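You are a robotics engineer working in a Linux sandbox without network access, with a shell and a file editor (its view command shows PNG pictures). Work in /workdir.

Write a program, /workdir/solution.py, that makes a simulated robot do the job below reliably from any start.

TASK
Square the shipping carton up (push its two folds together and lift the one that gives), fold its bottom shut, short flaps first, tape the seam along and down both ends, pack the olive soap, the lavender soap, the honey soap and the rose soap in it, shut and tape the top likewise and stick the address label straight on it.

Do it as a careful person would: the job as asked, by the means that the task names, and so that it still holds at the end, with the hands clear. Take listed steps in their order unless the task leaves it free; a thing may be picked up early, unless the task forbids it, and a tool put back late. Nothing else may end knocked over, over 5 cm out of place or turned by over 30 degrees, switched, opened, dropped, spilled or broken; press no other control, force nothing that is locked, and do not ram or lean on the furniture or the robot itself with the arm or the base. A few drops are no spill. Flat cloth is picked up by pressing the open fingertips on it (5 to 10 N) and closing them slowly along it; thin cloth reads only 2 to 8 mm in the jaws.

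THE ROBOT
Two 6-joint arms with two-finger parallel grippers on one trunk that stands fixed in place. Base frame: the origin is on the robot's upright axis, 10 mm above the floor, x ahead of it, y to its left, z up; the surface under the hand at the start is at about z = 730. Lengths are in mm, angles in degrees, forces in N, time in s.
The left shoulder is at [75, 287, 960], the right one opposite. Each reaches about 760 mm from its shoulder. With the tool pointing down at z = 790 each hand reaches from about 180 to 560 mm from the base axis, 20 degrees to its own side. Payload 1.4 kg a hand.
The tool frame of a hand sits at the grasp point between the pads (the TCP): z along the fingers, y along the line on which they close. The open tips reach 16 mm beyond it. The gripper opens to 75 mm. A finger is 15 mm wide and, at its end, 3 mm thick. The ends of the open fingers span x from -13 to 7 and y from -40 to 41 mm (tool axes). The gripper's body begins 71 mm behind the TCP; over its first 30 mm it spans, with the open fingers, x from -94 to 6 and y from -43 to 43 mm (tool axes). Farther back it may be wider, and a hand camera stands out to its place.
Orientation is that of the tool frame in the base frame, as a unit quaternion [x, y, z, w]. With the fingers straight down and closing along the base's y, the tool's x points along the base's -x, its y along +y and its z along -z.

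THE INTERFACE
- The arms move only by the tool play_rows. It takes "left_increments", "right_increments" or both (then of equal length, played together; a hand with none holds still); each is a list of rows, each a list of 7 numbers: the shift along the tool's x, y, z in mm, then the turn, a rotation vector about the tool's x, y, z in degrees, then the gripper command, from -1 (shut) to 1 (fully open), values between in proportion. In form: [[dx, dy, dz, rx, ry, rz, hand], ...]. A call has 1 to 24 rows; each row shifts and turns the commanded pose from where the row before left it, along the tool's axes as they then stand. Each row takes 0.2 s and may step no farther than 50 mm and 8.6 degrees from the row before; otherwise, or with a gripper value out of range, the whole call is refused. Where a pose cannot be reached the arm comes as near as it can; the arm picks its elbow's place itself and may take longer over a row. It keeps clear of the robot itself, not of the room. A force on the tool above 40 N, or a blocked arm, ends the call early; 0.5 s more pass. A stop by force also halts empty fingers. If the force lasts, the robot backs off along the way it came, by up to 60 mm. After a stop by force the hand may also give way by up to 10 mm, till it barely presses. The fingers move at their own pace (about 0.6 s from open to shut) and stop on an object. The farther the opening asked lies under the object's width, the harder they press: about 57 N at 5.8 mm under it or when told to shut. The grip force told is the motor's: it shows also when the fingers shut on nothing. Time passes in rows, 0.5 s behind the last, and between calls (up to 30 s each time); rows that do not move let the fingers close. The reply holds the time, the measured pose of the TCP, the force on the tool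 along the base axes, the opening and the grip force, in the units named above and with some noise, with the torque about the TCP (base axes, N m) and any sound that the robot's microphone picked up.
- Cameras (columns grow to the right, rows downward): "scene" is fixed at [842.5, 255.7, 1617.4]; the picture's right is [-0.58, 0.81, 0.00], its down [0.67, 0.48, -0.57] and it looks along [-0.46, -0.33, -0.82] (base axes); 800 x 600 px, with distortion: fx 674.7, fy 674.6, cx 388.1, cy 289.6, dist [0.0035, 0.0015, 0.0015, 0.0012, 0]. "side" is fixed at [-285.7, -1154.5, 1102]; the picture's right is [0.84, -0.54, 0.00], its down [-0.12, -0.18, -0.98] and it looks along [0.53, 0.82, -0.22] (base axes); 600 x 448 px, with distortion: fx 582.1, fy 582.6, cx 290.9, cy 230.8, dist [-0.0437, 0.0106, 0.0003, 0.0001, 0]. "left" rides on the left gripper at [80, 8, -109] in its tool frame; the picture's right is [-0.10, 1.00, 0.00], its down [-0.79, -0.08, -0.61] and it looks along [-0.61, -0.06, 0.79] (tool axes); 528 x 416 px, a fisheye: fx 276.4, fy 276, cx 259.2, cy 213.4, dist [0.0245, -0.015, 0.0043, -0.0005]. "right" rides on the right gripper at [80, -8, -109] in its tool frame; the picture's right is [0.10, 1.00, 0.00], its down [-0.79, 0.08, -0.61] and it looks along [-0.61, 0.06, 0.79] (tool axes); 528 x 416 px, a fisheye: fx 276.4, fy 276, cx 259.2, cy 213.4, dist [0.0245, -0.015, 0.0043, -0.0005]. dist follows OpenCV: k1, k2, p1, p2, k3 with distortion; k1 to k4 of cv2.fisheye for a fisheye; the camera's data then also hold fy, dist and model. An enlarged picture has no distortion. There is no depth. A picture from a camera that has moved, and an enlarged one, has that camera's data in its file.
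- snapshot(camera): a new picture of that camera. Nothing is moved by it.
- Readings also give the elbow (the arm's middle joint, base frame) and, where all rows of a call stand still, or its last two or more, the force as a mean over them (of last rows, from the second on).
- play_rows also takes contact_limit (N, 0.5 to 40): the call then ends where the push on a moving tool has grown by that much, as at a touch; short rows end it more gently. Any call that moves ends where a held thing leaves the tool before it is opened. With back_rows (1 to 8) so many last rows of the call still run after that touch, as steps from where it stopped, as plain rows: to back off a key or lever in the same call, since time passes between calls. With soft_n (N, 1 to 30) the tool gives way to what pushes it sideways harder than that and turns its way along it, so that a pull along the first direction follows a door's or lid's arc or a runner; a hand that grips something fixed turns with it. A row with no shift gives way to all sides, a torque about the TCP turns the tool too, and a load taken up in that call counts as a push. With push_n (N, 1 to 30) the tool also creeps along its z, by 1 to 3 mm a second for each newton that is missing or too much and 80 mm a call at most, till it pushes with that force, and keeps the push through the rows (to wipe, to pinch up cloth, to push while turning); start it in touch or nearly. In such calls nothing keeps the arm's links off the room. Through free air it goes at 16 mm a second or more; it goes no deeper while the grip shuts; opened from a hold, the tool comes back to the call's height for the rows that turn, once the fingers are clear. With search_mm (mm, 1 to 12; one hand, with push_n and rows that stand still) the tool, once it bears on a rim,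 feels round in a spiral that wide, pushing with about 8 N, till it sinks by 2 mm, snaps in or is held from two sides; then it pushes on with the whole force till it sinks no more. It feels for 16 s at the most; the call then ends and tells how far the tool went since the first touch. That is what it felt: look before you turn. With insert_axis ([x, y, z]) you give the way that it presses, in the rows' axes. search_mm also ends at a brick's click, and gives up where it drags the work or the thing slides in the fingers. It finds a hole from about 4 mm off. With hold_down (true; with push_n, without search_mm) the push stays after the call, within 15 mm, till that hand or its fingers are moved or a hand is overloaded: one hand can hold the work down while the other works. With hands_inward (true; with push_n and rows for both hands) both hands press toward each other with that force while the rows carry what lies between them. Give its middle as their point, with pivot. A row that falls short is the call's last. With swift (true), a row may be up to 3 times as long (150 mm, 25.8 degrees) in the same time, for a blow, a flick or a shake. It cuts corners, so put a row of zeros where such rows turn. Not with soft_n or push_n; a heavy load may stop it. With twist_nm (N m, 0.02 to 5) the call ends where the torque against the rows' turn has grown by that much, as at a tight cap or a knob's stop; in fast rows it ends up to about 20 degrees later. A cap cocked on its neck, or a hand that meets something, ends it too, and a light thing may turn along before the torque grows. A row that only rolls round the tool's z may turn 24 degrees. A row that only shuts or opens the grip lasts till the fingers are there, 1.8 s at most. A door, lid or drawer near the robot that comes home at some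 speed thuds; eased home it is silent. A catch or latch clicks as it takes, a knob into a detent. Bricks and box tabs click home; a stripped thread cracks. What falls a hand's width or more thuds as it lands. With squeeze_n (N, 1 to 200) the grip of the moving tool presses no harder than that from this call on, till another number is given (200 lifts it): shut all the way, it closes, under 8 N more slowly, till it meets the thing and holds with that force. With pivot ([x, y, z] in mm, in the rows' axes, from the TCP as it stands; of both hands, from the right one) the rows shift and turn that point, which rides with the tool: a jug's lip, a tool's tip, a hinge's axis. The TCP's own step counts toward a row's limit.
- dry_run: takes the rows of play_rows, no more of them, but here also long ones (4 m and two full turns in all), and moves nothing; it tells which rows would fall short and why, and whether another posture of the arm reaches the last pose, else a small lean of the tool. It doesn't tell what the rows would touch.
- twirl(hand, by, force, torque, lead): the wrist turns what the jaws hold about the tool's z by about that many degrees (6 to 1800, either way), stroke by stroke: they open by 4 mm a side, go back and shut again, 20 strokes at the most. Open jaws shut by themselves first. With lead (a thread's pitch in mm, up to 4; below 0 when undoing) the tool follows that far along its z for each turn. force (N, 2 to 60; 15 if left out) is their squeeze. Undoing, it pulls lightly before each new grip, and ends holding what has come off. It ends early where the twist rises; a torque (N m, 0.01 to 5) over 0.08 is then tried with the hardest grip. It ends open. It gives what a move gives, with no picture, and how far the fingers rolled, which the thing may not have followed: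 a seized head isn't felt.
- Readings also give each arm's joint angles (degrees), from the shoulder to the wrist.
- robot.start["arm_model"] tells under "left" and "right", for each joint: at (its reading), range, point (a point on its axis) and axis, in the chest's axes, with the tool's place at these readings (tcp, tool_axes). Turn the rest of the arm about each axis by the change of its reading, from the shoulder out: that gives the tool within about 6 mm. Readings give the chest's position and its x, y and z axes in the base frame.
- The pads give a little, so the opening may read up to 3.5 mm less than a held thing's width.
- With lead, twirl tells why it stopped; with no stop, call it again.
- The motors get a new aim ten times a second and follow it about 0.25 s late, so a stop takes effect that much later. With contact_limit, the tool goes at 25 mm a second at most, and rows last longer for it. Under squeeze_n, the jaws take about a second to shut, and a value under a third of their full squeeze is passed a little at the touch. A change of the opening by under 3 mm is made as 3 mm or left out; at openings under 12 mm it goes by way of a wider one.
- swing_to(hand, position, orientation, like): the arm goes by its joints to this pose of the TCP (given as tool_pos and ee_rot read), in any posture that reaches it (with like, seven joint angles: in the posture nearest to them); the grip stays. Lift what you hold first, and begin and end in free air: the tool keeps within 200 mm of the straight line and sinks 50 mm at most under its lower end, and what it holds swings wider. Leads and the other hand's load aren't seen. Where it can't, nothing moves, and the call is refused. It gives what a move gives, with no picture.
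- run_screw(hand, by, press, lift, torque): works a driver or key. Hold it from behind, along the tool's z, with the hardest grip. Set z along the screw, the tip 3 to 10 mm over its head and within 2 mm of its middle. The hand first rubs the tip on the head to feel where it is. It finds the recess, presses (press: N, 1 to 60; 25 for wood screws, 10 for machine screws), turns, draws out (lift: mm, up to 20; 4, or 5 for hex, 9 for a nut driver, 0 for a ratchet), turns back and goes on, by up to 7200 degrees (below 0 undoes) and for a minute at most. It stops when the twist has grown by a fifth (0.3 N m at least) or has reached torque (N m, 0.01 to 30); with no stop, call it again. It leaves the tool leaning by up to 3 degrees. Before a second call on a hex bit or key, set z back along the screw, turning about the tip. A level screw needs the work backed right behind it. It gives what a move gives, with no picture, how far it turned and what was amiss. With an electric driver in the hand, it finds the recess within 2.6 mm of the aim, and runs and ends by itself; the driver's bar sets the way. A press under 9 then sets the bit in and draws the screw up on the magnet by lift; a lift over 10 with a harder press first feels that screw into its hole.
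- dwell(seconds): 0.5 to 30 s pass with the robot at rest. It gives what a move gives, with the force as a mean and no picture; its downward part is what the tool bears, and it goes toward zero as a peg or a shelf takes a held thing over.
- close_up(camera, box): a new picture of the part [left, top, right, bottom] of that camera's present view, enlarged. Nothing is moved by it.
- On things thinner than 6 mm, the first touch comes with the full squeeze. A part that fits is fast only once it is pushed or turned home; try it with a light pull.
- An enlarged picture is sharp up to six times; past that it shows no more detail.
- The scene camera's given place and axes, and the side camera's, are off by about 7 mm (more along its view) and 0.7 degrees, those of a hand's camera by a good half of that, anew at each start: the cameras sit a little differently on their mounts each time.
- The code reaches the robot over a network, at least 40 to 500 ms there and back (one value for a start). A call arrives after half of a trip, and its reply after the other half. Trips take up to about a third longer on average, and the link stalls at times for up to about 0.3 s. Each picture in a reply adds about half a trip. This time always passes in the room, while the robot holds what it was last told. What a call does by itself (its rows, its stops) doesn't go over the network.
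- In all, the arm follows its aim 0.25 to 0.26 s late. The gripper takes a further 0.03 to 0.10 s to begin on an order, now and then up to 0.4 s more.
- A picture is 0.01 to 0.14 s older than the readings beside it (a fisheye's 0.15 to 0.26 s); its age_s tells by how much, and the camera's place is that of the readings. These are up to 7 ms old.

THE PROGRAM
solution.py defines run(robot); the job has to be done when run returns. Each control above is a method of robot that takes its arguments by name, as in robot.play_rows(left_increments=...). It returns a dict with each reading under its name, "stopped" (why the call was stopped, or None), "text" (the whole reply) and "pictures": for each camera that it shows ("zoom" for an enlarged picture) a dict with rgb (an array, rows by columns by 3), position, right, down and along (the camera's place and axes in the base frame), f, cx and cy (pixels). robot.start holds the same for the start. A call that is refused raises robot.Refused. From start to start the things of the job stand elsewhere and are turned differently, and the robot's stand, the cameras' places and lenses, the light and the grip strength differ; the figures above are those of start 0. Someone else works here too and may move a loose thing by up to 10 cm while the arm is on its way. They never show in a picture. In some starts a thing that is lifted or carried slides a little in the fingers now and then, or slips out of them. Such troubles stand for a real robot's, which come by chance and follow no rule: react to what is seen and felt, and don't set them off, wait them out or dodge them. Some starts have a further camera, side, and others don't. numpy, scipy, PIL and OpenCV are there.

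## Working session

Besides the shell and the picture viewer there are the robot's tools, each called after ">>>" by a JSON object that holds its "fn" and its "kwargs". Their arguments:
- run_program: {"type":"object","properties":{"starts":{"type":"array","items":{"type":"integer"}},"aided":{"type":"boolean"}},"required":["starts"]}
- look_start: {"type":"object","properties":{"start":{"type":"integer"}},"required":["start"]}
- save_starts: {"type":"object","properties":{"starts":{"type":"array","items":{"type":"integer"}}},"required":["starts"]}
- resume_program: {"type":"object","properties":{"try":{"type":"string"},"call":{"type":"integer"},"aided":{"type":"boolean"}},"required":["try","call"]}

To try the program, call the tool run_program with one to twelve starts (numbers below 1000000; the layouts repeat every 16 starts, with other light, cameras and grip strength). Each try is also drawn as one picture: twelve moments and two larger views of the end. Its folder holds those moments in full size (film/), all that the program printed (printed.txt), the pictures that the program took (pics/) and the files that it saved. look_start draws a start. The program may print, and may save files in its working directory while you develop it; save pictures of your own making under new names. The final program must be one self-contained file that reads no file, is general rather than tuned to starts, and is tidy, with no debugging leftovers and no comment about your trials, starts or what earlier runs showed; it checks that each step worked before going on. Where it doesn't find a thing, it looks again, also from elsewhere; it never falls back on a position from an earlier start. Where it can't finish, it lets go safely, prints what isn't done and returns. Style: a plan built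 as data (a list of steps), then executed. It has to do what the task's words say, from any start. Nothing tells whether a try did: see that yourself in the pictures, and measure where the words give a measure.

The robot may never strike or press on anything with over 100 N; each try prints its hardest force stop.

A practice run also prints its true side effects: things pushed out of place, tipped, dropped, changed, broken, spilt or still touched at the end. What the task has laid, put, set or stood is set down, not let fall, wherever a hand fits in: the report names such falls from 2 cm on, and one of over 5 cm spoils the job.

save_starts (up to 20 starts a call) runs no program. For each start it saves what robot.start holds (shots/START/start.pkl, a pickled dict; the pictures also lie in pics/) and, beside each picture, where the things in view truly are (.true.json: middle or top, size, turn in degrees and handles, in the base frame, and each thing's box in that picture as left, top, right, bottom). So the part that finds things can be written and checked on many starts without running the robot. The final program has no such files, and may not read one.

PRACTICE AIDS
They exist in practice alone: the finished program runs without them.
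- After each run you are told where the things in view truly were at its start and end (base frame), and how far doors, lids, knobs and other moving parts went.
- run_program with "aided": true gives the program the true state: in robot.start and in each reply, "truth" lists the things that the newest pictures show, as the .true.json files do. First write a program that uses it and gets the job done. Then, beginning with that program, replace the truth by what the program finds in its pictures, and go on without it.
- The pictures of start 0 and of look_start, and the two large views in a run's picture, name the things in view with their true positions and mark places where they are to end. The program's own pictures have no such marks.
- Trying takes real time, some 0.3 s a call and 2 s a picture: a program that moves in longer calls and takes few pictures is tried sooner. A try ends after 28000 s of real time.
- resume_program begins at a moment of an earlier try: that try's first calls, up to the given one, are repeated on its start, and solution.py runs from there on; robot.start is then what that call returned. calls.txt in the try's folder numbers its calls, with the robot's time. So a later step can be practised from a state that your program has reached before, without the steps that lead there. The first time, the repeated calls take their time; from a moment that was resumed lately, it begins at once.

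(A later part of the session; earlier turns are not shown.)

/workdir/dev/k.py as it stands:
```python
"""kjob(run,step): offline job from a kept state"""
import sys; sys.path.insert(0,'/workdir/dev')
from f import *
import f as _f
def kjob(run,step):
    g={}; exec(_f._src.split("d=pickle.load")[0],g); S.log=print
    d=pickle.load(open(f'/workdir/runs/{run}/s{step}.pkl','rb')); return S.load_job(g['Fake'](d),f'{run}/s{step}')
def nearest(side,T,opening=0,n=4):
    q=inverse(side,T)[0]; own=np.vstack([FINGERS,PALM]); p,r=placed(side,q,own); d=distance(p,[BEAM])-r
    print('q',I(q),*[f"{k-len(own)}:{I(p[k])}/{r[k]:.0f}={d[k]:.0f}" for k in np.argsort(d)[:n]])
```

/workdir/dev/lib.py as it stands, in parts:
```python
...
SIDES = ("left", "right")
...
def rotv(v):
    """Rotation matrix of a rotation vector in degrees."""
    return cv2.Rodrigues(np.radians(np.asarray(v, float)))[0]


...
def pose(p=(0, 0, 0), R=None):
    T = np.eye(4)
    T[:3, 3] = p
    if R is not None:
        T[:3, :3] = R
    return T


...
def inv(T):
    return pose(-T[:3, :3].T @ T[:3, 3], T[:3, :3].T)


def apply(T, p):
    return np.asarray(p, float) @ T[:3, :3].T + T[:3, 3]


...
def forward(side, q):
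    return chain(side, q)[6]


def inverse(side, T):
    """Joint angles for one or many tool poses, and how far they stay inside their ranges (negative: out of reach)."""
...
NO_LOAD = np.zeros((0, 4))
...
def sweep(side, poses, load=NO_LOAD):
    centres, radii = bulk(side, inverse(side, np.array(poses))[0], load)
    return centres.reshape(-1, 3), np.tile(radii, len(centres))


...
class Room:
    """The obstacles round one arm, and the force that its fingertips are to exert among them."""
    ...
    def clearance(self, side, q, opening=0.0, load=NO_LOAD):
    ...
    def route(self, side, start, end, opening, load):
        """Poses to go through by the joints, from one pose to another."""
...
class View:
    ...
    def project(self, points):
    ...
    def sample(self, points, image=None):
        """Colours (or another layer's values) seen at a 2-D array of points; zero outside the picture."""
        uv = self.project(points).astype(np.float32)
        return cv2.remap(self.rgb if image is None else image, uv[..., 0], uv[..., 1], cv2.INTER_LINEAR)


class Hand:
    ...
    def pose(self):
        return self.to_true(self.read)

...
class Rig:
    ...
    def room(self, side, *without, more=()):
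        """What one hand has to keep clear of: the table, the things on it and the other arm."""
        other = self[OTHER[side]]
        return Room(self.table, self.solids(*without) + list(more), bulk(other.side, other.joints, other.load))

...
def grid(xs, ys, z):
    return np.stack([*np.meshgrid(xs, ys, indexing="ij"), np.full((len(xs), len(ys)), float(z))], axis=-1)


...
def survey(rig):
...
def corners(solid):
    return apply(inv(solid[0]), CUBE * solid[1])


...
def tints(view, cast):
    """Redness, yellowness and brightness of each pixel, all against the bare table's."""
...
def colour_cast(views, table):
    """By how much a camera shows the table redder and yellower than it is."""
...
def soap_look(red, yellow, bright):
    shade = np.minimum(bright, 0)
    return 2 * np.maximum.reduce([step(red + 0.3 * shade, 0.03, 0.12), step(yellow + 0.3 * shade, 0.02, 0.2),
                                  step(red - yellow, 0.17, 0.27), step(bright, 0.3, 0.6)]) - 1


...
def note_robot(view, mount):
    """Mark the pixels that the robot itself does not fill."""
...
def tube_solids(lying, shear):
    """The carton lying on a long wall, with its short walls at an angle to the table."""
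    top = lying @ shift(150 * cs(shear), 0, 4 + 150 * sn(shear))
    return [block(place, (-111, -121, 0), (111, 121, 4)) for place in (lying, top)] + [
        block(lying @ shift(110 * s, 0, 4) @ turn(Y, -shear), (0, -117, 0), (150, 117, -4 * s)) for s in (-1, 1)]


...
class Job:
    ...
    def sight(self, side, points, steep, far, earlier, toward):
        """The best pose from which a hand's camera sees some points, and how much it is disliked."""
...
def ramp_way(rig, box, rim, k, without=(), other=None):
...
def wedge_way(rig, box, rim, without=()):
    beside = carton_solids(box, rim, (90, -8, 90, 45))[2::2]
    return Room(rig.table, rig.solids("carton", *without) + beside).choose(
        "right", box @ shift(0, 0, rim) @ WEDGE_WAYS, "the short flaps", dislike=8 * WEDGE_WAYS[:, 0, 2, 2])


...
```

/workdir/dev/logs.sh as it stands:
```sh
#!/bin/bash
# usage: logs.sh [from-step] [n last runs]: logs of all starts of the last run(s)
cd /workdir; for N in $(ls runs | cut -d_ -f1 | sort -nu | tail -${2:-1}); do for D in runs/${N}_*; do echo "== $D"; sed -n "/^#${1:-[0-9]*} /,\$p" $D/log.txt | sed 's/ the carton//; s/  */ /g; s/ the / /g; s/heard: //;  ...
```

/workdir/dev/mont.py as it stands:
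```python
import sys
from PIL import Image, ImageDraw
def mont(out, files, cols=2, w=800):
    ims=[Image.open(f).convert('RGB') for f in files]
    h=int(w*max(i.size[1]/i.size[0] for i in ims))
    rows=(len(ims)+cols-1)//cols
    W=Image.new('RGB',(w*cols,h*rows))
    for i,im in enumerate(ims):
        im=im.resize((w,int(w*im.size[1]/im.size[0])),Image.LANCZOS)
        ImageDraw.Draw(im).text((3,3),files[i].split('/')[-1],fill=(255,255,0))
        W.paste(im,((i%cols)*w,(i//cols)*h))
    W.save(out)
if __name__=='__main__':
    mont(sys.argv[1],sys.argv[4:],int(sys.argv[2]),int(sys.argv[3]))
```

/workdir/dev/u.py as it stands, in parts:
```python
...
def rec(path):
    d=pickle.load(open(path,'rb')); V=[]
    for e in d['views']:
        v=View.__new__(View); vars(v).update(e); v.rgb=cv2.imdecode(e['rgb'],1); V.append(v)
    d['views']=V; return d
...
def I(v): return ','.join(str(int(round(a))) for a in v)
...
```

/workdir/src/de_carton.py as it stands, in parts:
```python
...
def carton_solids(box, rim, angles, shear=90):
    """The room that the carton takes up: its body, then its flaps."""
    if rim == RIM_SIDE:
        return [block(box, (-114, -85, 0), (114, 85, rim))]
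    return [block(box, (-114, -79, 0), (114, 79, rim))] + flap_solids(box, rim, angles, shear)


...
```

>>> {"fn": "run_program", "kwargs": {"starts": [11,14,13], "aided": true}}

```text
start 11: the program ran to its end; ended at 886 s after 505 calls; force stops 0; side effects: none; picture: runs/062_start11/film.png
truly, at the start (base frame, mm): shipping carton middle [442.0, -265.0, 733.0], turned -53.0 degrees; olive soap middle [426.0, -40.0, 748.0], turned 149.0 degrees; shipping carton inside top [411.0, -289.0, 810.0], turned -53.0 degrees; lavender soap middle [389.0, 200.0, 748.0], turned -176.0 degrees; honey soap middle [569.0, 176.0, 748.0], turned 146.0 degrees; rose soap middle [340.0, 56.0, 748.0], turned -107.0 degrees; address label middle [612.0, 9.0, 806.0], turned -130.0 degrees; shipping carton left bottom flap middle [357.0, -285.0, 740.0], turned to 0.0 degrees (shut 90.0, open 0.0); shipping carton left wall middle [421.0, -237.0, 740.0], turned to 2.0 degrees (shut 90.0, open 0.0); shipping carton front bottom flap middle [375.0, -315.0, 733.0], turned to 0.0 degrees (shut 90.0, open 0.0); shipping carton left top flap middle [485.0, -189.0, 740.0], turned to 0.0 degrees (shut 90.0, open 0.0); shipping carton front top flap middle [509.0, -214.0, 733.0], turned to 0.0 degrees (shut 90.0, open 0.0); shipping carton back bottom flap middle [466.0, -435.0, 742.0], turned to 0.0 degrees (shut 90.0, open 0.0); shipping carton back wall middle [533.0, -384.0, 742.0], turned to 178.0 degrees (shut 90.0, open 0.0); shipping carton back top flap middle [600.0, -334.0, 742.0], turned to 0.0 degrees (shut 90.0, open 0.0); shipping carton right bottom flap middle [490.0, -461.0, 736.0], turned to -0.0 degrees (shut 90.0, open 0.0)
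truly, at the end (base frame, mm): shipping carton middle [497.0, -126.0, 779.0], turned -54.0 degrees; olive soap middle [479.0, -206.0, 755.0], turned 124.0 degrees; shipping carton inside top [435.0, -171.0, 739.0], turned -54.0 degrees; lavender soap middle [418.0, -118.0, 755.0], turned 125.0 degrees; honey soap middle [483.0, -204.0, 788.0], turned 126.0 degrees; rose soap middle [424.0, -119.0, 788.0], turned 130.0 degrees; address label middle [612.0, 9.0, 806.0], turned -130.0 degrees; shipping carton back top flap middle [402.0, -204.0, 847.0], turned to 52.9 degrees (shut 90.0, open 0.0); shipping carton left top flap middle [395.0, -113.0, 822.0], turned to 88.3 degrees (shut 90.0, open 0.0); shipping carton back wall middle [377.0, -221.0, 779.0], turned to 92.6 degrees (shut 90.0, open 0.0); shipping carton front top flap middle [480.0, -139.0, 856.0], turned to 33.9 degrees (shut 90.0, open 0.0); shipping carton left wall middle [371.0, -83.0, 779.0], turned to 87.4 degrees (shut 90.0, open 0.0); shipping carton right top flap middle [479.0, -234.0, 821.0], turned to 88.8 degrees (shut 90.0, open 0.0); shipping carton left bottom flap middle [395.0, -113.0, 737.0], turned to 89.7 degrees (shut 90.0, open 0.0); shipping carton back bottom flap middle [408.0, -199.0, 733.0], turned to 90.0 degrees (shut 90.0, open 0.0); shipping carton front bottom flap middle [466.0, -148.0, 733.0], turned to 90.0 degrees (shut 90.0, open 0.0)
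truly, parts that move: shipping carton left bottom flap turns from 90 (shut) to 0 (open) degrees: 0 at the start, 0 to 118.8 on the way, 89.7 at the end; shipping carton left wall turns from 90 (shut) to 0 (open) degrees: 2 at the start, 2 to 135 on the way, 87.4 at the end; shipping carton front bottom flap turns from 90 (shut) to 0 (open) degrees: 0 at the start, -1.9 to 90.3 on the way, 90 at the end; shipping carton left top flap turns from 90 (shut) to 0 (open) degrees: 0 at the start, 0 to 101 on the way, 88.3 at the end; shipping carton front top flap turns from 90 (shut) to 0 (open) degrees: 0 at the start, -1.7 to 61.1 on the way, 33.9 at the end; shipping carton back bottom flap turns from 90 (shut) to 0 (open) degrees: 0 at the start, -4.5 to 90.3 on the way, 90 at the end; shipping carton back wall turns from 90 (shut) to 0 (open) degrees: 178 at the start, 45 to 178 on the way, 92.6 at the end; shipping carton back top flap turns from 90 (shut) to 0 (open) degrees: 0 at the start, -2 to 90.3 on the way, 52.9 at the end

start 14: the program ran to its end; ended at 226 s after 129 calls; force stops 0; side effects: none; picture: runs/062_start14/film.png
truly, at the start (base frame, mm): shipping carton middle [264.0, -144.0, 751.0], turned -117.0 degrees; olive soap middle [309.0, 34.0, 766.0], turned 154.0 degrees; shipping carton inside top [229.0, -126.0, 828.0], turned -117.0 degrees; lavender soap middle [445.0, 166.0, 766.0], turned -27.0 degrees; honey soap middle [448.0, -31.0, 766.0], turned -17.0 degrees; rose soap middle [511.0, 50.0, 766.0], turned -135.0 degrees; address label middle [611.0, 55.0, 824.0], turned -121.0 degrees; shipping carton left wall middle [280.0, -113.0, 757.0], turned to 2.0 degrees (shut 90.0, open 0.0); shipping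 carton left top flap middle [352.0, -150.0, 757.0], turned to 0.0 degrees (shut 90.0, open 0.0); shipping carton front top flap middle [339.0, -183.0, 751.0], turned to 0.0 degrees (shut 90.0, open 0.0); shipping carton left bottom flap middle [209.0, -77.0, 757.0], turned to 0.0 degrees (shut 90.0, open 0.0); shipping carton front bottom flap middle [190.0, -106.0, 751.0], turned to 0.0 degrees (shut 90.0, open 0.0); shipping carton back wall middle [196.0, -278.0, 760.0], turned to 178.0 degrees (shut 90.0, open 0.0); shipping carton back top flap middle [271.0, -316.0, 760.0], turned to 0.0 degrees (shut 90.0, open 0.0); shipping carton back bottom flap middle [121.0, -239.0, 760.0], turned to 0.0 degrees (shut 90.0, open 0.0); shipping carton right top flap middle [251.0, -345.0, 753.0], turned to -0.0 degrees (shut 90.0, open 0.0)
truly, at the end (base frame, mm): shipping carton middle [264.0, -144.0, 751.0], turned -117.0 degrees; olive soap middle [465.0, 284.0, 766.0], turned -112.0 degrees; shipping carton inside top [229.0, -126.0, 828.0], turned -117.0 degrees; lavender soap middle [545.0, 224.0, 766.0], turned -112.0 degrees; honey soap middle [406.0, 184.0, 766.0], turned 69.0 degrees; rose soap middle [567.0, 345.0, 766.0], turned -92.0 degrees; address label middle [611.0, 55.0, 824.0], turned -121.0 degrees; shipping carton left bottom flap middle [209.0, -77.0, 757.0], turned to 0.0 degrees (shut 90.0, open 0.0); shipping carton front bottom flap middle [190.0, -106.0, 751.0], turned to 0.0 degrees (shut 90.0, open 0.0); shipping carton left wall middle [280.0, -113.0, 757.0], turned to 2.0 degrees (shut 90.0, open 0.0); shipping carton back top flap middle [271.0, -316.0, 760.0], turned to 0.0 degrees (shut 90.0, open 0.0); shipping carton back bottom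 flap middle [121.0, -239.0, 760.0], turned to 0.0 degrees (shut 90.0, open 0.0); shipping carton right top flap middle [251.0, -345.0, 753.0], turned to -0.0 degrees (shut 90.0, open 0.0); shipping carton back wall middle [196.0, -278.0, 760.0], turned to 178.0 degrees (shut 90.0, open 0.0); shipping carton front top flap middle [339.0, -183.0, 751.0], turned to 0.0 degrees (shut 90.0, open 0.0); shipping carton left top flap middle [352.0, -150.0, 757.0], turned to 0.0 degrees (shut 90.0, open 0.0)
truly, parts that move: shipping carton left wall turns from 90 (shut) to 0 (open) degrees: 2 at the start, 2 to 2 on the way, 2 at the end; shipping carton left top flap turns from 90 (shut) to 0 (open) degrees: 0 at the start, 0 to 0 on the way, 0 at the end; shipping carton front top flap turns from 90 (shut) to 0 (open) degrees: 0 at the start, 0 to 0 on the way, 0 at the end; shipping carton left bottom flap turns from 90 (shut) to 0 (open) degrees: 0 at the start, 0 to 0 on the way, 0 at the end; shipping carton front bottom flap turns from 90 (shut) to 0 (open) degrees: 0 at the start, 0 to 0 on the way, 0 at the end; shipping carton back wall turns from 90 (shut) to 0 (open) degrees: 178 at the start, 178 to 178 on the way, 178 at the end; shipping carton back top flap turns from 90 (shut) to 0 (open) degrees: 0 at the start, 0 to 0 on the way, 0 at the end; shipping carton back bottom flap turns from 90 (shut) to 0 (open) degrees: 0 at the start, 0 to 0 on the way, 0 at the end

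start 13: the program crashed; ended at 108 s after 70 calls; force stops 0; side effects: none; picture: runs/062_start13/film.png
truly, at the start (base frame, mm): shipping carton middle [392.0, -241.0, 751.0], turned -9.0 degrees; olive soap middle [334.0, -3.0, 766.0], turned -22.0 degrees; shipping carton inside top [386.0, -280.0, 828.0], turned -9.0 degrees; lavender soap middle [289.0, 152.0, 766.0], turned -20.0 degrees; honey soap middle [448.0, -3.0, 766.0], turned -97.0 degrees; rose soap middle [529.0, 157.0, 766.0], turned 97.0 degrees; address label middle [555.0, -39.0, 824.0], turned -71.0 degrees; shipping carton left top flap middle [370.0, -157.0, 758.0], turned to 0.0 degrees (shut 90.0, open 0.0); shipping carton left wall middle [358.0, -236.0, 758.0], turned to 2.0 degrees (shut 90.0, open 0.0); shipping carton front top flap middle [406.0, -159.0, 751.0], turned to 0.0 degrees (shut 90.0, open 0.0); shipping carton left bottom flap middle [345.0, -315.0, 758.0], turned to 0.0 degrees (shut 90.0, open 0.0); shipping carton front bottom flap middle [379.0, -324.0, 751.0], turned to 0.0 degrees (shut 90.0, open 0.0); label feeder middle [591.0, -27.0, 787.0], turned -71.0 degrees; shipping carton back top flap middle [554.0, -182.0, 760.0], turned to 0.0 degrees (shut 90.0, open 0.0); shipping carton back wall middle [540.0, -265.0, 760.0], turned to 178.0 degrees (shut 90.0, open 0.0); shipping carton back bottom flap middle [527.0, -348.0, 760.0], turned to 0.0 degrees (shut 90.0, open 0.0)
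truly, at the end (base frame, mm): shipping carton middle [392.0, -241.0, 751.0], turned -9.0 degrees; olive soap middle [334.0, -3.0, 766.0], turned -22.0 degrees; shipping carton inside top [386.0, -280.0, 828.0], turned -9.0 degrees; lavender soap middle [289.0, 152.0, 766.0], turned -20.0 degrees; honey soap middle [448.0, -3.0, 766.0], turned -97.0 degrees; rose soap middle [529.0, 157.0, 766.0], turned 97.0 degrees; address label middle [555.0, -39.0, 824.0], turned -71.0 degrees; shipping carton left bottom flap middle [345.0, -315.0, 758.0], turned to 0.0 degrees (shut 90.0, open 0.0); shipping carton front bottom flap middle [379.0, -324.0, 751.0], turned to 0.0 degrees (shut 90.0, open 0.0); shipping carton left wall middle [358.0, -236.0, 758.0], turned to 2.0 degrees (shut 90.0, open 0.0); shipping carton back bottom flap middle [527.0, -348.0, 760.0], turned to 0.0 degrees (shut 90.0, open 0.0); red tape gun middle [468.0, -536.0, 778.0], turned 15.0 degrees; shipping carton back wall middle [540.0, -265.0, 760.0], turned to 178.0 degrees (shut 90.0, open 0.0); shipping carton right bottom flap middle [562.0, -350.0, 754.0], turned to -0.0 degrees (shut 90.0, open 0.0); shipping carton left top flap middle [370.0, -157.0, 758.0], turned to 0.0 degrees (shut 90.0, open 0.0); shipping carton front top flap middle [406.0, -159.0, 751.0], turned to 0.0 degrees (shut 90.0, open 0.0)
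truly, parts that move: shipping carton left top flap turns from 90 (shut) to 0 (open) degrees: 0 at the start, 0 to 0 on the way, 0 at the end; shipping carton left wall turns from 90 (shut) to 0 (open) degrees: 2 at the start, 2 to 2 on the way, 2 at the end; shipping carton front top flap turns from 90 (shut) to 0 (open) degrees: 0 at the start, 0 to 0 on the way, 0 at the end; shipping carton left bottom flap turns from 90 (shut) to 0 (open) degrees: 0 at the start, 0 to 0 on the way, 0 at the end; shipping carton front bottom flap turns from 90 (shut) to 0 (open) degrees: 0 at the start, 0 to 0 on the way, 0 at the end; shipping carton back top flap turns from 90 (shut) to 0 (open) degrees: 0 at the start, 0 to 0 on the way, 0 at the end; shipping carton back wall turns from 90 (shut) to 0 (open) degrees: 178 at the start, 178 to 178 on the way, 178 at the end; shipping carton back bottom flap turns from 90 (shut) to 0 (open) degrees: 0 at the start, 0 to 0 on the way, 0 at the end
Traceback (most recent call last):
  File "solution.py", line 2603, in run
    def run(robot): dev_run(robot,tries=1)
                    ~~~~~~~^^^^^^^^^^^^^^^
  File "solution.py", line 2601, in dev_run
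    else: DEV(job,'fail'); return
          ~~~^^^^^^^^^^^^
  File "solution.py", line 2585, in DEV
    if PICS: rig.robot.zoom(cam,(apply(job.lying,(60,0,60)) if job.box is None else apply(job.box,(0,0,job.rim))) if p is None else p,size,tag.split()[0])
                                 ~~~~~^^^^^^^^^^^^^^^^^^^^^
  File "solution.py", line 57, in apply
    return np.asarray(p, float) @ T[:3, :3].T + T[:3, 3]
                                  ~^^^^^^^^
TypeError: 'NoneType' object is not subscriptable
```

```bash
cd /workdir && dev/logs.sh 4
```

```text
== runs/062_start11

#4 [81] 132s; [93] carton r 418,-191,-87 d 14,10,3 a 2 true [2.0] q 82/1
#5 [94] 158s;[112] pressed |r 418,-253,911 e-7,-7,4 2d F1,-5,13 M-54,-16,1 w75.1;[116] bent |r 416,-158,872 e-4,4,4 2d F1,1,5 M-12,-2,2 w74.8; [123] carton l 417,-182,-88 d -9,0,-1 a 87 true [85.5] q 87/1
#6 [124] 211s;[131] pinched |l 375,-161,954 e-1,0,0 1d F0,0,-1 M-1,-7,2 w2.7; [139] carton l 351,-194,-88 d 10,4,0 a 0,1,0,0 true -0,0,0,0 sh 84/84 q 85/3
#7 [140] 237s;[145] towed |l 342,-163,980 e-4,1,-2 1d F-2,4,-3 M-2,6,-3 w2.4; [153] carton l 435,-163,-52 d -1,-6,0 a 0,1,-3,0 true -0,0,0,-0 sh 83/84 q 86/2
#8 [154] 258s;[160] short |r 468,-212,887 e1,1,4 1d F-3,0,4 M-3,-6,-4 w0.0; [166] carton r 437,-156,-54 d -4,6,-2 a 72,1,0,0 true 71,-2,0,-0 sh 89/87 q 75/3
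#9 [167] 284s;[173] short |r 401,-103,887 e1,4,3 1d F2,-1,4 M-5,-1,-2 w0.0; [179] carton r 432,-149,-54 d -9,0,0 a 72,0,74,-1 true 71,-2,67,-0 sh 88/87 q 85/2
#10 [180] 310s; [195] carton r 433,-147,-55 d -1,2,-1 a 90,1,90,90 true 90,-2,90,90 sh 88/87 q 73/1; [206] carton l 431,-150,-55 d 1,-3,0 a 88,52,88,54 true 89,50,89,53 sh 88/88 q 85/4
#11 [207] 363s; [211] gun r d 0,0,0 q 95/1; [215] gun r d 0,0,1 q 83/1; [219] held 21,-15,14 q 61/0; [226] held 21,-16,13 q 61/0; [228] rip; roller -3,1,-1 at 126,-12,-15; roller 1,7,7 at 110,10,0; [231] rip++; roller 3,-4,-3 at 10,12,15; [238] rip++; [239] rip; roller 0,-1,-2 at -102,12,53; roller -2,1,4 at -135,-16,55; [241] rip+; roller 6,-6,8 at -126,-55,55; [243] snap; [251] held 24,-16,13 q 61/0; [257] gun r d 1,1,0 q 81/1; [261] carton r 430,-147,-56 d -3,1,0 a 90,90,90,90 true 90,90,90,90 sh 88/87 q 85/1; orange 84,81,82,81,82,82,82,83,83,83; orange 67,67,68; orange 83,78,77
#12 [269] 478s;[275] clasp |l 395,-17,870 e-16,8,-23 6d F-8,11,2 M1,4,4 w0.0 |r 522,-231,869 e15,-14,-15 6d F3,-10,-1 M-13,-8,-14 w0.0; [282] carton r 444,-142,-57 d 4,-2,-1 a 90,90,90,90 true 90,90,90,? sh 90/87 q 80/2; orange -3,-2,-1; orange 74,70,71; orange -1,-2,-2
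#13 [286] 508s;[293] pinched |l 423,-126,932 e-1,0,3 1d F1,-4,1 M13,-13,-8 w2.7; [300] carton r 452,-135,-55 d -1,10,1 a 4,0,0,0 true 0,-1,1,0 sh 90/87 q 80/2; orange -1,0,1; orange -7,15,0; orange 86,81,79
#14 [304] 542s;[311] towed |r 395,-19,912 e-2,3,-1 1d F-3,-3,-2 M11,2,4 w2.7; [319] carton r 429,-93,-138 d -8,-3,0 a 0,0,0,0 true 0,-1,1,0 sh 90/87 q 83/2
#15 [320] 574s; [324] olive l d -2,-2,0 q 96/1; berth 19,16,8 10; [328] olive l d 2,0,0 q 96/1; [342] carton l 427,-96,-138 d 4,2,0 a 2,4,0,0 true 0,-1,1,0 sh 90/87 q 84/7
#16 [343] 612s; [346] lavender l d 0,1,0 q 97/0; berth 19,-16,8 11; [349] lavender l d -2,-1,0 q 98/0; [362] carton l 427,-98,-136 d 1,1,1 a 3,3,1,0 true 0,-1,1,0 sh 90/87 q 71/13; [365] carton l 427,-96,-137 d -1,-1,-1 a 2,3,3,0 true 0,-1,1,0 sh 90/87 q 71/13
#17 [366] 648s; [369] honey l d 1,-1,0 q 98/0; berth 14,20,12 12; shift honey l -> 540,190 -30; [372] honey l d 0,1,0 q 96/2; [385] honey l d 0,1,1 q 99/0; [398] carton l 427,-97,-137 d 1,0,0 a 2,3,2,0 true 0,-1,1,0 sh 90/87 q 70/14; [401] carton l 426,-97,-137 d 0,0,0 a 2,3,0,0 true 0,-1,1,0 sh 90/87 q 71/12
#18 [402] 703s; [405] rose l d -1,1,-1 q 93/1; berth 14,-20,12 12; [408] rose l d 0,-2,1 q 99/0; [422] carton l 427,-97,-137 d 0,0,0 a 1,3,1,0 true 0,-1,1,0 sh 90/87 q 68/14; [425] carton l 427,-97,-137 d -1,0,0 a 1,3,2,0 true 0,-1,1,0 sh 90/87 q 80/9
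#19 [426] 738s;[432] towed |r 359,-181,889 e-1,2,-3 1d F2,1,-2 M-3,-9,-24 w2.7; [441] carton r 440,-161,-53 d 1,-1,-1 a 1,3,2,0 true 0,-1,1,1 sh 90/87 q 62/18; [444] carton r 441,-163,-53 d 2,0,0 a 2,3,0,0 true 0,-1,1,1 sh 90/87 q 70/14
#20 [445] 767s;[449] short |r 475,-209,826 e5,1,7 3d F-6,3,13 M2,4,2 w0.0; [455] carton r 442,-165,-52 d 3,-1,1 a 56,2,2,0 true 57,-1,1,0 sh 90/87 q 60/21; [458] carton r 442,-165,-52 d 0,0,0 a 60,1,4,0 true 57,-1,1,0 sh 90/87 q 67/17; [463] carton r 442,-163,-53 d -2,1,-1 a 58,3,4,0 true 57,-1,1,0 sh 90/87 q 70/14
#21 [464] 808s;[468] short |r 407,-111,830 e2,8,10 4d F3,-4,11 M-4,-4,-1 w0.0; [474] carton r 449,-172,-51 d 11,1,1 a 58,2,54,-2 true 57,-1,57,0 sh 90/87 q 77/8
#22 [475] 829s; [490] carton r 448,-171,-52 d -2,0,-1 a 90,3,90,90 true 90,-1,90,90 sh 90/87 q 75/3; [501] carton l 447,-170,-54 d -1,0,-2 a 88,36,88,54 true 89,34,88,53 sh 90/87 q 86/5; [504] carton l 446,-170,-54 d 0,-1,0 a 88,34,88,54 true 89,34,88,53 sh 90/87 q 85/5;TROUBLE a long flap has not taken its fold
== runs/062_start13

== runs/062_start14
```

```bash
cd /workdir && cat runs/062_start13/log.txt; tail -12 runs/062_start14/log.txt; ls runs/062_start11/*.png | tail -8; python3 dev/mont.py dev/m.png 4 400 $(ls runs/062_start11/0*.png | tail -4); sed -n '/^def survey/,$p' src/c_cal.py
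```

```text
#0 [0] 0s find the things
  weak lavender 0.35 0.01
  weak lavender 0.35 0.01
TROUBLE the lavender is not to be seen
                                  orientation=Rotation.from_matrix(hand.aim[:3, :3]).as_quat().tolist()))
                                  ^^^^^^^^^^^^^^^^^^^^^^^^^^^^^^^^^^^^^^^^^^^^^^^^^^^^^^^^^^^^^^^^^^^^^^
  File "solution.py", line 2511, in call
    s.n+=1; r=getattr(s.r,name)(**kw); s.see(r)
              ~~~~~~~~~~~~~~~~~^^^^^^
           ~~~~~~~~~~~~^^
Refused: it found no way there; nothing moved

runs/062_start11/020_scene_towed.png
runs/062_start11/021_scene_short.png
runs/062_start11/022_scene_short.png
runs/062_start11/023_scene_wedge.png
runs/062_start11/024_scene_near55.png
runs/062_start11/025_scene_both.png
runs/062_start11/026_scene_fail.png
runs/062_start11/film.png
def survey(rig):
    for side in SIDES:
        rig[side].mount = inv(rig[side].read) @ camera_pose(rig.robot.snapshot(camera=side)["pictures"][side])
    views = []
    for both in zip(*SURVEY_JOINTS.values()):
        rig.swing({side: forward(side, q) for side, q in zip(SIDES, both)})
        rig.rest()
        for side in SIDES:
            view = rig.look(side)
            view.seat = inv(rig[side].read) @ view.read @ rig[side].mount
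            views.append(view)
    for side in SIDES:
        own = [view for view in views if view.side == side]
        seats = np.array([view.seat for view in own])
        mount = pose(seats[:, :3, 3].mean(0), Rotation.from_matrix(seats[:, :3, :3]).mean().as_matrix())
        for view in own:
            view.read = view.read @ rig[side].mount @ inv(mount)
        rig[side].mount = mount
    return views, calibrate(rig, views)
```

View /workdir/dev/m.png

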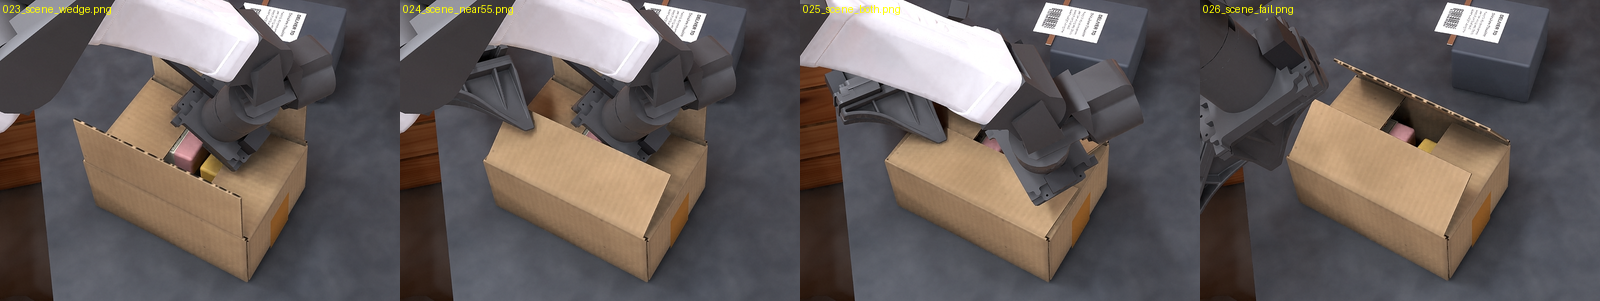

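```bash
cd /workdir/dev && python3 - <<'E'
from k import *
for st in (10,22):
    job=kjob('062_start11',st); rig=job.rig
    p=ramp_way(rig,job.box,job.rim,3,other=sweep('right',wedge_way(rig,job.box,job.rim)[1:])); T=p[-1]; q=inverse('left',T)[0]
    print((inv(job.box)@T)[:3].T.round(2).tolist(),[round(Room(0,carton_solids(job.box,job.rim,(0,a,0,0))[2:3]).clearance('left',q)) for a in range(0,91,15)])
E
grep -v "^ *[\^~]" ../runs/062_start14/log.txt | head -40 | cut -c1-150 | tail -28; sed -n 1,11p ../src/de_carton.py; sed -n 27,60p ../src/de_carton.py
```

```text
[[0.16, -0.96, -0.24], [-0.42, 0.16, -0.9], [0.9, 0.24, -0.37], [-70.13, -28.06, 178.24]] [33, 17, 12, 11, 1, 4, 11]
[[0.26, -0.97, 0.0], [-0.48, -0.13, -0.87], [0.84, 0.22, -0.5], [-63.46, -26.99, 109.6]] [22, 11, 4, 6, 3, 1, 8]
  site square 395,-40 -64 d 11
#2 [60] 106s move the soaps out of the way
  [63] olive r d 1,0,0 q 90/2
  shift olive l -> 460,290 0
  [67] olive l d -1,-1,0 q 95/2
  [80] lavender l d 0,1,0 q 97/1
  shift lavender l -> 540,230 0
  [83] lavender l d 0,0,0 q 96/1
  [96] honey l d 1,0,0 q 97/0
  shift honey r -> 400,190 -45
  [100] honey r d 2,0,0 q 96/2
  [113] rose r d 0,2,0 q 98/0
  shift rose l -> 560,350 15
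  [117] rose l d -1,-3,0 q 97/0
#3 [127] 221s look at the flat carton
  [128] left SHORT: row 18 (row 18: robot's body; short by 22.0 mm and 3.0 degrees)
   rig.travel(side, T)
  File "solution.py", line 588, in travel
    self.note(self.robot.swing_to(hand=side, position=hand.aim[:3, 3].tolist(), like=joints_told(side, hand.joints),
                                  orientation=Rotation.from_matrix(hand.aim[:3, :3]).as_quat().tolist()))
  File "solution.py", line 2511, in call
    s.n+=1; r=getattr(s.r,name)(**kw); s.see(r)
Refused: it found no way there; nothing moved



# ---------------------------------------------------------------- the opened carton
# Lying, it keeps the flat carton's frame. Standing, its frame lies on the table under its middle, x along the seam. Flaps 0 to 3 stand at +x, +y, -x and -y.

RIM_BOTTOM_UP, RIM_UPRIGHT = 167.0, 95.0  # heights of the long flaps' upper creases
RIM_SIDE = 158.0  # its height when it lies on a side with the bottom shut
CREASES = [turn(Z, 180 + 90 * k) @ (shift(-75, 0, 0) if k % 2 else shift(-110, 0, -4)) for k in range(4)]
FLAP_HALVES = (72, 107) * 2


def flap_frame(box, k, rim, shear=90):
    """The middle of a flap's crease, x inward and z up."""
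    askew = shift(75 - 75 * sn(shear), 75 * cs(shear), 0) if k % 2 else turn(Z, shear - 90)
    return box @ shift(0, 0, rim) @ CREASES[k] @ askew


def flap_solids(box, rim, angles, shear=90):
    return [block(flap_frame(box, k, rim, shear) @ turn(Y, angle), (-4, -half, 0), (0, half, 75))
            for k, (angle, half) in enumerate(zip(angles, FLAP_HALVES))]


def wall_solids(box, rim, shear=90):
    return [block(flap_frame(box, k, rim, shear), (-4, -half - 7, 4 - rim), (0, half + 7, 0)) for k, half in enumerate(FLAP_HALVES)]


def carton_solids(box, rim, angles, shear=90):
    """The room that the carton takes up: its body, then its flaps."""
    if rim == RIM_SIDE:
        return [block(box, (-114, -85, 0), (114, 85, rim))]
    return [block(box, (-114, -79, 0), (114, 79, rim))] + flap_solids(box, rim, angles, shear)


def card_solids(box, rim, angles, shear):
    """The card that it is made of; standing on its top flaps, it lets the table show through."""
    if rim != RIM_BOTTOM_UP:
        return carton_solids(box, rim, angles)
    return wall_solids(box, rim, shear) + flap_solids(box, rim, angles, shear)


def flap_angles(views, layers, box, rim, angles, shear, worked):
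    """For the flaps that were worked on, the angles that go best with the outline and the edges in the pictures."""
    windows = [Window(view, layer, apply(box, (0, 0, rim)), 230) for view, layer in zip(views, layers)]
    expected, angles = angles, list(angles)
    for k in worked * 2:
```

```bash
cd /workdir/dev && cat u.py | cut -c1-220 | head -40; python3 - <<'E'
from k import *
job=kjob('062_start14',3); rig=job.rig
points = np.vstack([corners(solid) for solid in tube_solids(job.lying, job.shear)])
d,side,T=min([job.sight(s,points,55,420,[],-0.4*job.lying[:3,1]) for s in SIDES],key=lambda a:a[0]); print(d,side,I(T[:3,3]))
R=rig.room(side).route(side,rig[side].goal,T,75,NO_LOAD); q=inverse(side,np.array([rig[side].goal,*R]))[0]; print(q, rig['right'].joints)
Q=np.linspace(q[0],q[1],8); print(rig.room(side).clearance(side,Q,75))
for a in Q[-3:]: nearest(side,forward(side,a),n=3)
E
```

```text
import sys,os; sys.path.insert(0,'/workdir/dev')
from lib import *
import pickle,glob
np.set_printoptions(precision=1,suppress=True,linewidth=200)
def views(path):
    out=[]
    for d in pickle.load(open(path,'rb')):
        v=View.__new__(View); vars(v).update(d); out.append(v)
    return out
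def plan_view(v,F,xr,yr,z,res=0.5,grid=20):
    xs=np.arange(xr[0],xr[1],res); ys=np.arange(yr[1],yr[0],-res)
    G=np.stack([*np.meshgrid(xs,ys),np.full((len(ys),len(xs)),float(z))],-1)
    im=v.sample(apply(F,G))[...,::-1].copy(); o=im.copy()
    if grid:
        for x in range(int(np.ceil(xr[0]/grid))*grid,xr[1],grid):
            u=int(round((x-xr[0])/res)); cv2.line(o,(u,0),(u,9999),(0,255,0) if x else (0,255,255)); cv2.putText(im,str(x),(u+1,10),0,.33,(255,255,255))
        for y in range(int(np.ceil(yr[0]/grid))*grid,yr[1],grid):
            u=int(round((yr[1]-y)/res)); cv2.line(o,(0,u),(9999,u),(0,255,0) if y else (0,255,255)); cv2.putText(im,str(y),(1,u-1),0,.33,(255,255,255))
    return cv2.addWeighted(im,.75,o,.25,0)
def why(side,P,solids,opening=0,other=None,load=NO_LOAD):
    q,m=inverse(side,np.array(P)); print('q',q,'margin',m)
    print('solids',[Room(0,[s]).clearance(side,q,opening,load).round() for s in solids], 'other',Room(0,[],other).clearance(side,q,opening,load).round())
def rec(path):
    d=pickle.load(open(path,'rb')); V=[]
    for e in d['views']:
        v=View.__new__(View); vars(v).update(e); v.rgb=cv2.imdecode(e['rgb'],1); V.append(v)
    d['views']=V; return d
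def wire(im,v,P,col=(0,255,0),k=1,closed=True):
    P=np.asarray(P,float); Q=np.concatenate([np.linspace(a,b,8) for a,b in zip(P,np.roll(P,-1,0) if closed else P[1:])])
    cv2.polylines(im,[(((v.project(Q)+.5)*k-.5)*16).astype(np.int32)],False,col,1,cv2.LINE_AA,4)
def big(v,k=2): return cv2.resize(v.rgb[...,::-1],None,fx=k,fy=k,interpolation=cv2.INTER_CUBIC)
def mont(ims,cols,w=None,path='/workdir/dev/m.png'):
    if w: ims=[cv2.resize(i,(w,int(i.shape[0]*w/i.shape[1])),interpolation=cv2.INTER_AREA) for i in ims]
    H=max(i.shape[0] for i in ims); W=max(i.shape[1] for i in ims); o=np.zeros((H*-(-len(ims)//cols),W*cols,3),np.uint8)
    for k,i in enumerate(ims): o[k//cols*H:k//cols*H+i.shape[0],k%cols*W:k%cols*W+i.shape[1]]=i if i.ndim==3 else i[...,None]
    cv2.imwrite(path,o)
def tpose(t): return pose(t['centre'],rotv(Z*t['yaw']))
def top(t): s=vec(*t['size'])/2; return apply(tpose(t),[s*(a,b,1) for a,b in ((-1,-1),(1,-1),(1,1),(-1,1))])
import types,time,warnings; warnings.simplefilter('ignore')
def prep(d):
-1.4055638169068136 left 118,-82,991
[[  -4.1   61.8   49.6   69.7   15.    85.8]
 [-101.2   20.7   90.4   58.2   41.1   39.5]] [ -1.8 -19.4 110.1  65.2   1.8   1.2]
[20.2 52.9 59.8 89.5 86.  54.8 55.1 57.1]
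q -73,32,79,61,34,53 -30:183,-115,959/0=77 -32:202,-122,952/0=85 -29:172,-116,975/0=86
q -87,27,85,60,37,46 -32:106,-132,970/0=75 -36:124,-117,972/0=77 -52:145,-106,973/0=78
q -101,21,90,58,41,39 -84:122,-89,975/0=80 -86:124,-91,977/0=82 -85:124,-91,977/0=82
```

```bash
cd /workdir/dev && sed -n 40,59p u.py | cut -c1-250; python3 - <<'E'
from u import *
d=rec(glob.glob('../runs/062_start13/rec*survey.pkl')[0]); V=d['views']
for v in V: note_robot(v,d['hands'][v.side]['mount']@d['hands'][v.side]['mount_error'])
casts={s:colour_cast([v for v in V if v.side==s],d['table']) for s in SIDES}; print(casts)
t=d['allT']['lavender soap']; P=pose((*t['centre'][:2],d['table']),rotv(Z*t['yaw'])); ims=[]
for v in V:
    v.tints=tints(v,casts[v.side]); u=v.project(P[:3,3]).astype(int)
    if 45<u[0]<480 and 45<u[1]<370 and v.clear[u[1],u[0]]>.5:
        s=np.s_[u[1]-45:u[1]+45,u[0]-45:u[0]+45]; e=((soap_look(*v.tints)*v.clear+1)*127).astype(np.uint8)
        ims.append(cv2.resize(np.vstack([v.rgb[s][...,::-1],np.dstack([e[s]]*3)]),None,fx=1.6,fy=1.6))
        e=apply(P,grid((-32,32),(-8,0,8),30)); print(v.side,[round(float(np.median(v.sample(e,t))),2) for t in v.tints])
side=cv2.imread('../start0/pics/000_side.png')
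cv2.imwrite('m.png',np.hstack([cv2.resize(side,(386,288))]+ims[:7]))
E
```

```text
def prep(d):
    V=d['views']
    for k,v in enumerate(V):
        if not hasattr(v,'arms'):
            v.arms={h:(d['hands'][h]['joints'],d['hands'][h]['width'],NO_LOAD) for h in SIDES}
            if d['kind']=='survey': v.arms={w.side:(inverse(w.side,w.read)[0],75,NO_LOAD) for w in V[k//2*2:k//2*2+2]}
        note_robot(v,d['hands'][v.side]['mount']@d['hands'][v.side]['mount_error'])
    return V
def truths(d,T=None):
    T=T or d['allT']; o={}
    for n,t in T.items():
        k={'front wall':'carton','red tape gun':'gun','address label':'label','carton leaflet':'leaflet'}.get(n,n.split()[0] if n.endswith('soap') and 'goal' not in n else None)
        if k: o[k]=pose((*(t['handles'][0] if k=='gun' else t['centre'])[:2],d['table']),rotv(Z*(t['yaw']+90*(k in('label','leaflet')))))
    return o
def I(v): return ','.join(str(int(round(a))) for a in v)
def draw(im,v,solids,col=(0,255,0),k=1):
    for s in solids:
        c=corners(s)
        for f in ((0,1,3,2),(4,5,7,6),(0,1,5,4),(2,3,7,6)): wire(im,v,c[list(f)],col,k)
import lib; lib.log_fit=lib.log=lambda *a:None
{'left': array([0.1, 0. ]), 'right': array([0., 0.])}
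left [0.06, -0.16, 0.48]
right [0.06, -0.18, 0.62]
right [0.09, -0.24, 0.36]
right [0.06, -0.17, 0.62]
```

View /workdir/dev/m.png

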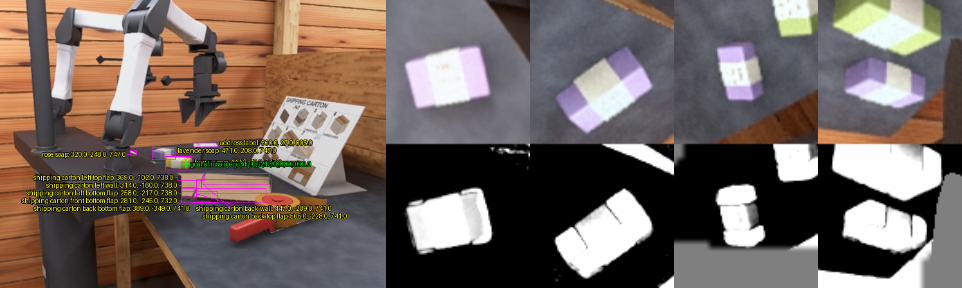

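```bash
cd /workdir/dev && cat t1.py | cut -c1-240; sed -n '/^class Window/,$p' ../src/d_see.py
```

```text
import sys,time; sys.path.insert(0,'dev')
from lib import *
t=time.time()
R0=ramp_paths(np.eye(4),(-15,0,15),118); R1=ramp_paths(np.eye(4),(0,),90)
def wedges(box,rim,across):
    poses=[]
    for roll in (-12,-6,0,6,12,18,24):
        for skew in (-24,-16,-8,0,8,16):
            R=rotv(Z*skew)@rotv(X*roll)@rotv(Y*33)@down(); tip,heel=R@(-6,0,16),R@(-94,0,-52)
            poses+=[box@pose(vec(0,y,rim-2)-(*(tip+heel)[:2]/2,heel[2]),R) for y in across]
    return np.array(poses)
for H in (166.5,91):
  for yaw in (-60,-50):
    print('H',H,'yaw',yaw,' cols: k0 R, k2 R | wedge, near L, far R | wedge, far L, near R ;y=-220,-160,-100')
    for x in (380,420,460):
      row=[]
      for y in (-220,-160,-100):
        B=pose((x,y,738),rotv(Z*yaw)); S=carton_solids(B,H,[0]*4); o=[]; F=[flap_frame(B,k,H) for k in range(4)]
        o.append(Room(738,[BEAM,S[2],S[3],S[4]]).ease('right',F[0]@R0).max())
        o.append(Room(738,[BEAM,S[2],S[4],block(B,(60,-79,0),(114,79,H-4))]).ease('right',F[2]@R0).max())
        for k,s in ((3,1),(1,-1)):
            A=[90,-8,90,-8]; A[k]=45; S=carton_solids(B,H,A)
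            W=wedges(B,H,s*vec(15,20,25,30,35,40)); m=Room(738,[BEAM,S[2],S[4]]).ease('right',np.stack([W,shift(0,0,80)@W],1)); o.append(m.max()); W=W[m.argmax()]
            o.append(Room(738,[BEAM,S[5-k],block(B,(-114,-79,0),(114,79,H-25))],bulk('right',inverse('right',W)[0])).ease('left',(F[k]@shift(0,s*80,0)@R1)[:,:7]).max())
            o.append(Room(738,[BEAM,block(B,(-114,-79,0),(114,79,H-25))]).ease('right',F[4-k]@shift(0,s*50,0)@R1).max())
        row.append('{:3.0f} {:3.0f} |{:3.0f} {:3.0f} {:3.0f} |{:3.0f} {:3.0f} {:3.0f}'.format(*o))
      print(x,' || '.join(row))
class Window:
    """A view's evidence round one point, without the lens's distortion."""

    def __init__(self, view, layer, middle, radius):
        self.eye = view.place[:3, 3]
        far = np.linalg.norm(middle - self.eye)
        self.axes = axes(middle - self.eye, view.place[:3, 1])
        wide = min(radius / far, 1.2)
        self.half = int(np.clip(1.5 * view.focal[0] * wide, 30, 170))
        self.focal = self.half / wide
        offsets = np.arange(-self.half, self.half + 1)
        self.layer = view.sample(self.eye + grid(offsets, offsets, self.focal).swapaxes(0, 1) @ self.axes.T, layer)
        self.weight = 300 * far / self.focal**2  # a cell's area, counted more from close by
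        self.far = far

    def cover(self, parts):
        """The evidence inside the outline of some convex parts, each given by its corners."""
        mask = np.zeros(self.layer.shape, np.uint8)
        for part in parts:
            p = (part - self.eye) @ self.axes
            uv = 16 * (self.half + self.focal * p[:, :2] / np.maximum(p[:, 2:], 10))
            cv2.fillConvexPoly(mask, cv2.convexHull(uv.astype(np.int32)), 1, shift=4)
        return self.layer[mask.view(bool)]

    def telling(self, parts):
        return np.abs(np.append(self.cover(parts), 0)).mean()**3 / self.far


def climb(score, start, steps, rounds=6):
    """The best values near a start, found in ever finer steps."""
    best, most = vec(*start), score(vec(*start))
    single = np.eye(len(best))
    tries = [s * d for d in single for s in (1, -1)]
    tries += [s * single[i] + t * single[j] for i in range(min(len(best), 4)) for j in range(i) for s in (1, -1) for t in (1, -1)]
    for size in 0.5 ** np.arange(rounds):
        for _ in range(15):
            before = most
            for way in tries:
                values = best + size * way * steps
                if (got := score(values)) > most:
                    best, most = values, got
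            if most == before:
                break
    return best


def fit(views, layers, shape, start, steps, margin=50, stiffness=0.0):
    """Bring a thing's outline onto the evidence. shape gives, for some values, the convex parts that go with each
    set of layers. Tells the values and the shares of the outline that speak for and against them."""
    points = np.vstack([part for parts in shape(vec(*start)) for part in parts])
    middle = (points.min(0) + points.max(0)) / 2
    radius = np.linalg.norm(points - middle, axis=1).max() + margin
    windows = [[Window(view, layer, middle, radius) for view, layer in zip(views, own)] for own in layers]

    def covers(values):
        return [[w.weight * w.cover(parts) for w in own] for own, parts in zip(windows, shape(values))]

    telling = np.argsort([-w.telling(shape(vec(*start))[0]) for w in windows[0]])[:7]
    windows = [[own[k] for k in telling] for own in windows]
    values = climb(lambda v: sum(cover.sum() for own in covers(v) for cover in own) - np.abs(stiffness * (v - start)).sum(),
                   start, steps)
    inside = np.concatenate([[0]] + [w.cover(parts) for own, parts in zip(windows, shape(values)) for w in own])
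    return values, np.mean(np.maximum(inside, 0)), np.mean(inside < -0.5)


def without_edges(view, solids):
    """The clear pixels of a view, but for those along the edges that some solids show."""
    eye, mask = view.place[:3, 3], view.clear.copy()
    points = np.vstack([np.linspace(own[a], own[a | bit], 60) for own in map(corners, solids)
                        for a in range(8) for bit in (1, 2, 4) if not a & bit])
    for u, v in view.project(points[entry(eye, points - eye, solids) > 0.98]):
        cv2.circle(mask, (round(u), round(v)), 4, 0, -1)
    return mask


def edge_support(view, mask, edges, solids):
    """The length of some edges along which the picture shows a step or a line, less some for where it shows none."""
    eye = view.place[:3, 3]
    points = np.linspace(edges[:, 0], edges[:, 1], 14, axis=1)[:, 1:-1]
    along = edges[:, 1:] - edges[:, :1]
    across = np.cross(points - eye, along)
    length = np.linalg.norm(across, axis=-1) / np.linalg.norm(points - eye, axis=-1)
    across /= np.linalg.norm(across, axis=-1, keepdims=True)
    a, b, c = (view.sample(points + d * across, view.tints[2]) for d in (-4, 0, 4))
    strength = step(np.abs(a - c) + 0.5 * np.abs(b - (a + c) / 2), 0.02, 0.3)
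    shown = view.sample(points, mask) * (entry(eye, points - eye, solids) > 0.98)
    return ((strength - 0.3) * shown * length).mean(1).sum()


def slid(place, values):
    return place @ pose((*values[:2], 0), rotv(Z * values[2]))


def settle(views, shapes, place):
    """The pose near a given one at which a rigid thing fits best, and the shares for and against it."""
    parts = [np.array([corners(solid) for solid in solids]) for _, solids in shapes]
    values, shown, amiss = fit(views, [layers for layers, _ in shapes],
                               lambda v: [apply(slid(place, v), own) for own in parts], (0, 0, 0), (6, 6, 4))
    return slid(place, values), shown, amiss


def table_corner(views, table, things):
    """The table's near left corner: x runs inland from its front edge, y outward over its left edge."""
    layers = [evidence(view, table_look, things) for view in views]
    cell, best = 5.0, (-np.inf, None)
    xs, ys = np.arange(-100, 900, cell), np.arange(-700, 1000, cell)
    seen = from_above(views, layers, grid(xs, ys, table))
    for yaw in np.arange(-40, 40, 0.5):
        points = grid(xs, ys, table) @ rotv(Z * yaw).T
        at = ((points[..., :2] - (xs[0], ys[0])) / cell).astype(np.float32)
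        turned = cv2.remap(seen, at[..., 1], at[..., 0], cv2.INTER_LINEAR)
        band = np.r_[-np.ones(8), 0, np.ones(8)]
        front = cv2.filter2D(turned, -1, band[:, None]).cumsum(1)
        left = cv2.filter2D(turned, -1, -band[None])[::-1].cumsum(0)[::-1]
        if (front + left).max() > best[0]:
            best = ((front + left).max(), pose(points.reshape(-1, 3)[(front + left).argmax()], rotv(Z * yaw)))
    return best[1]
```

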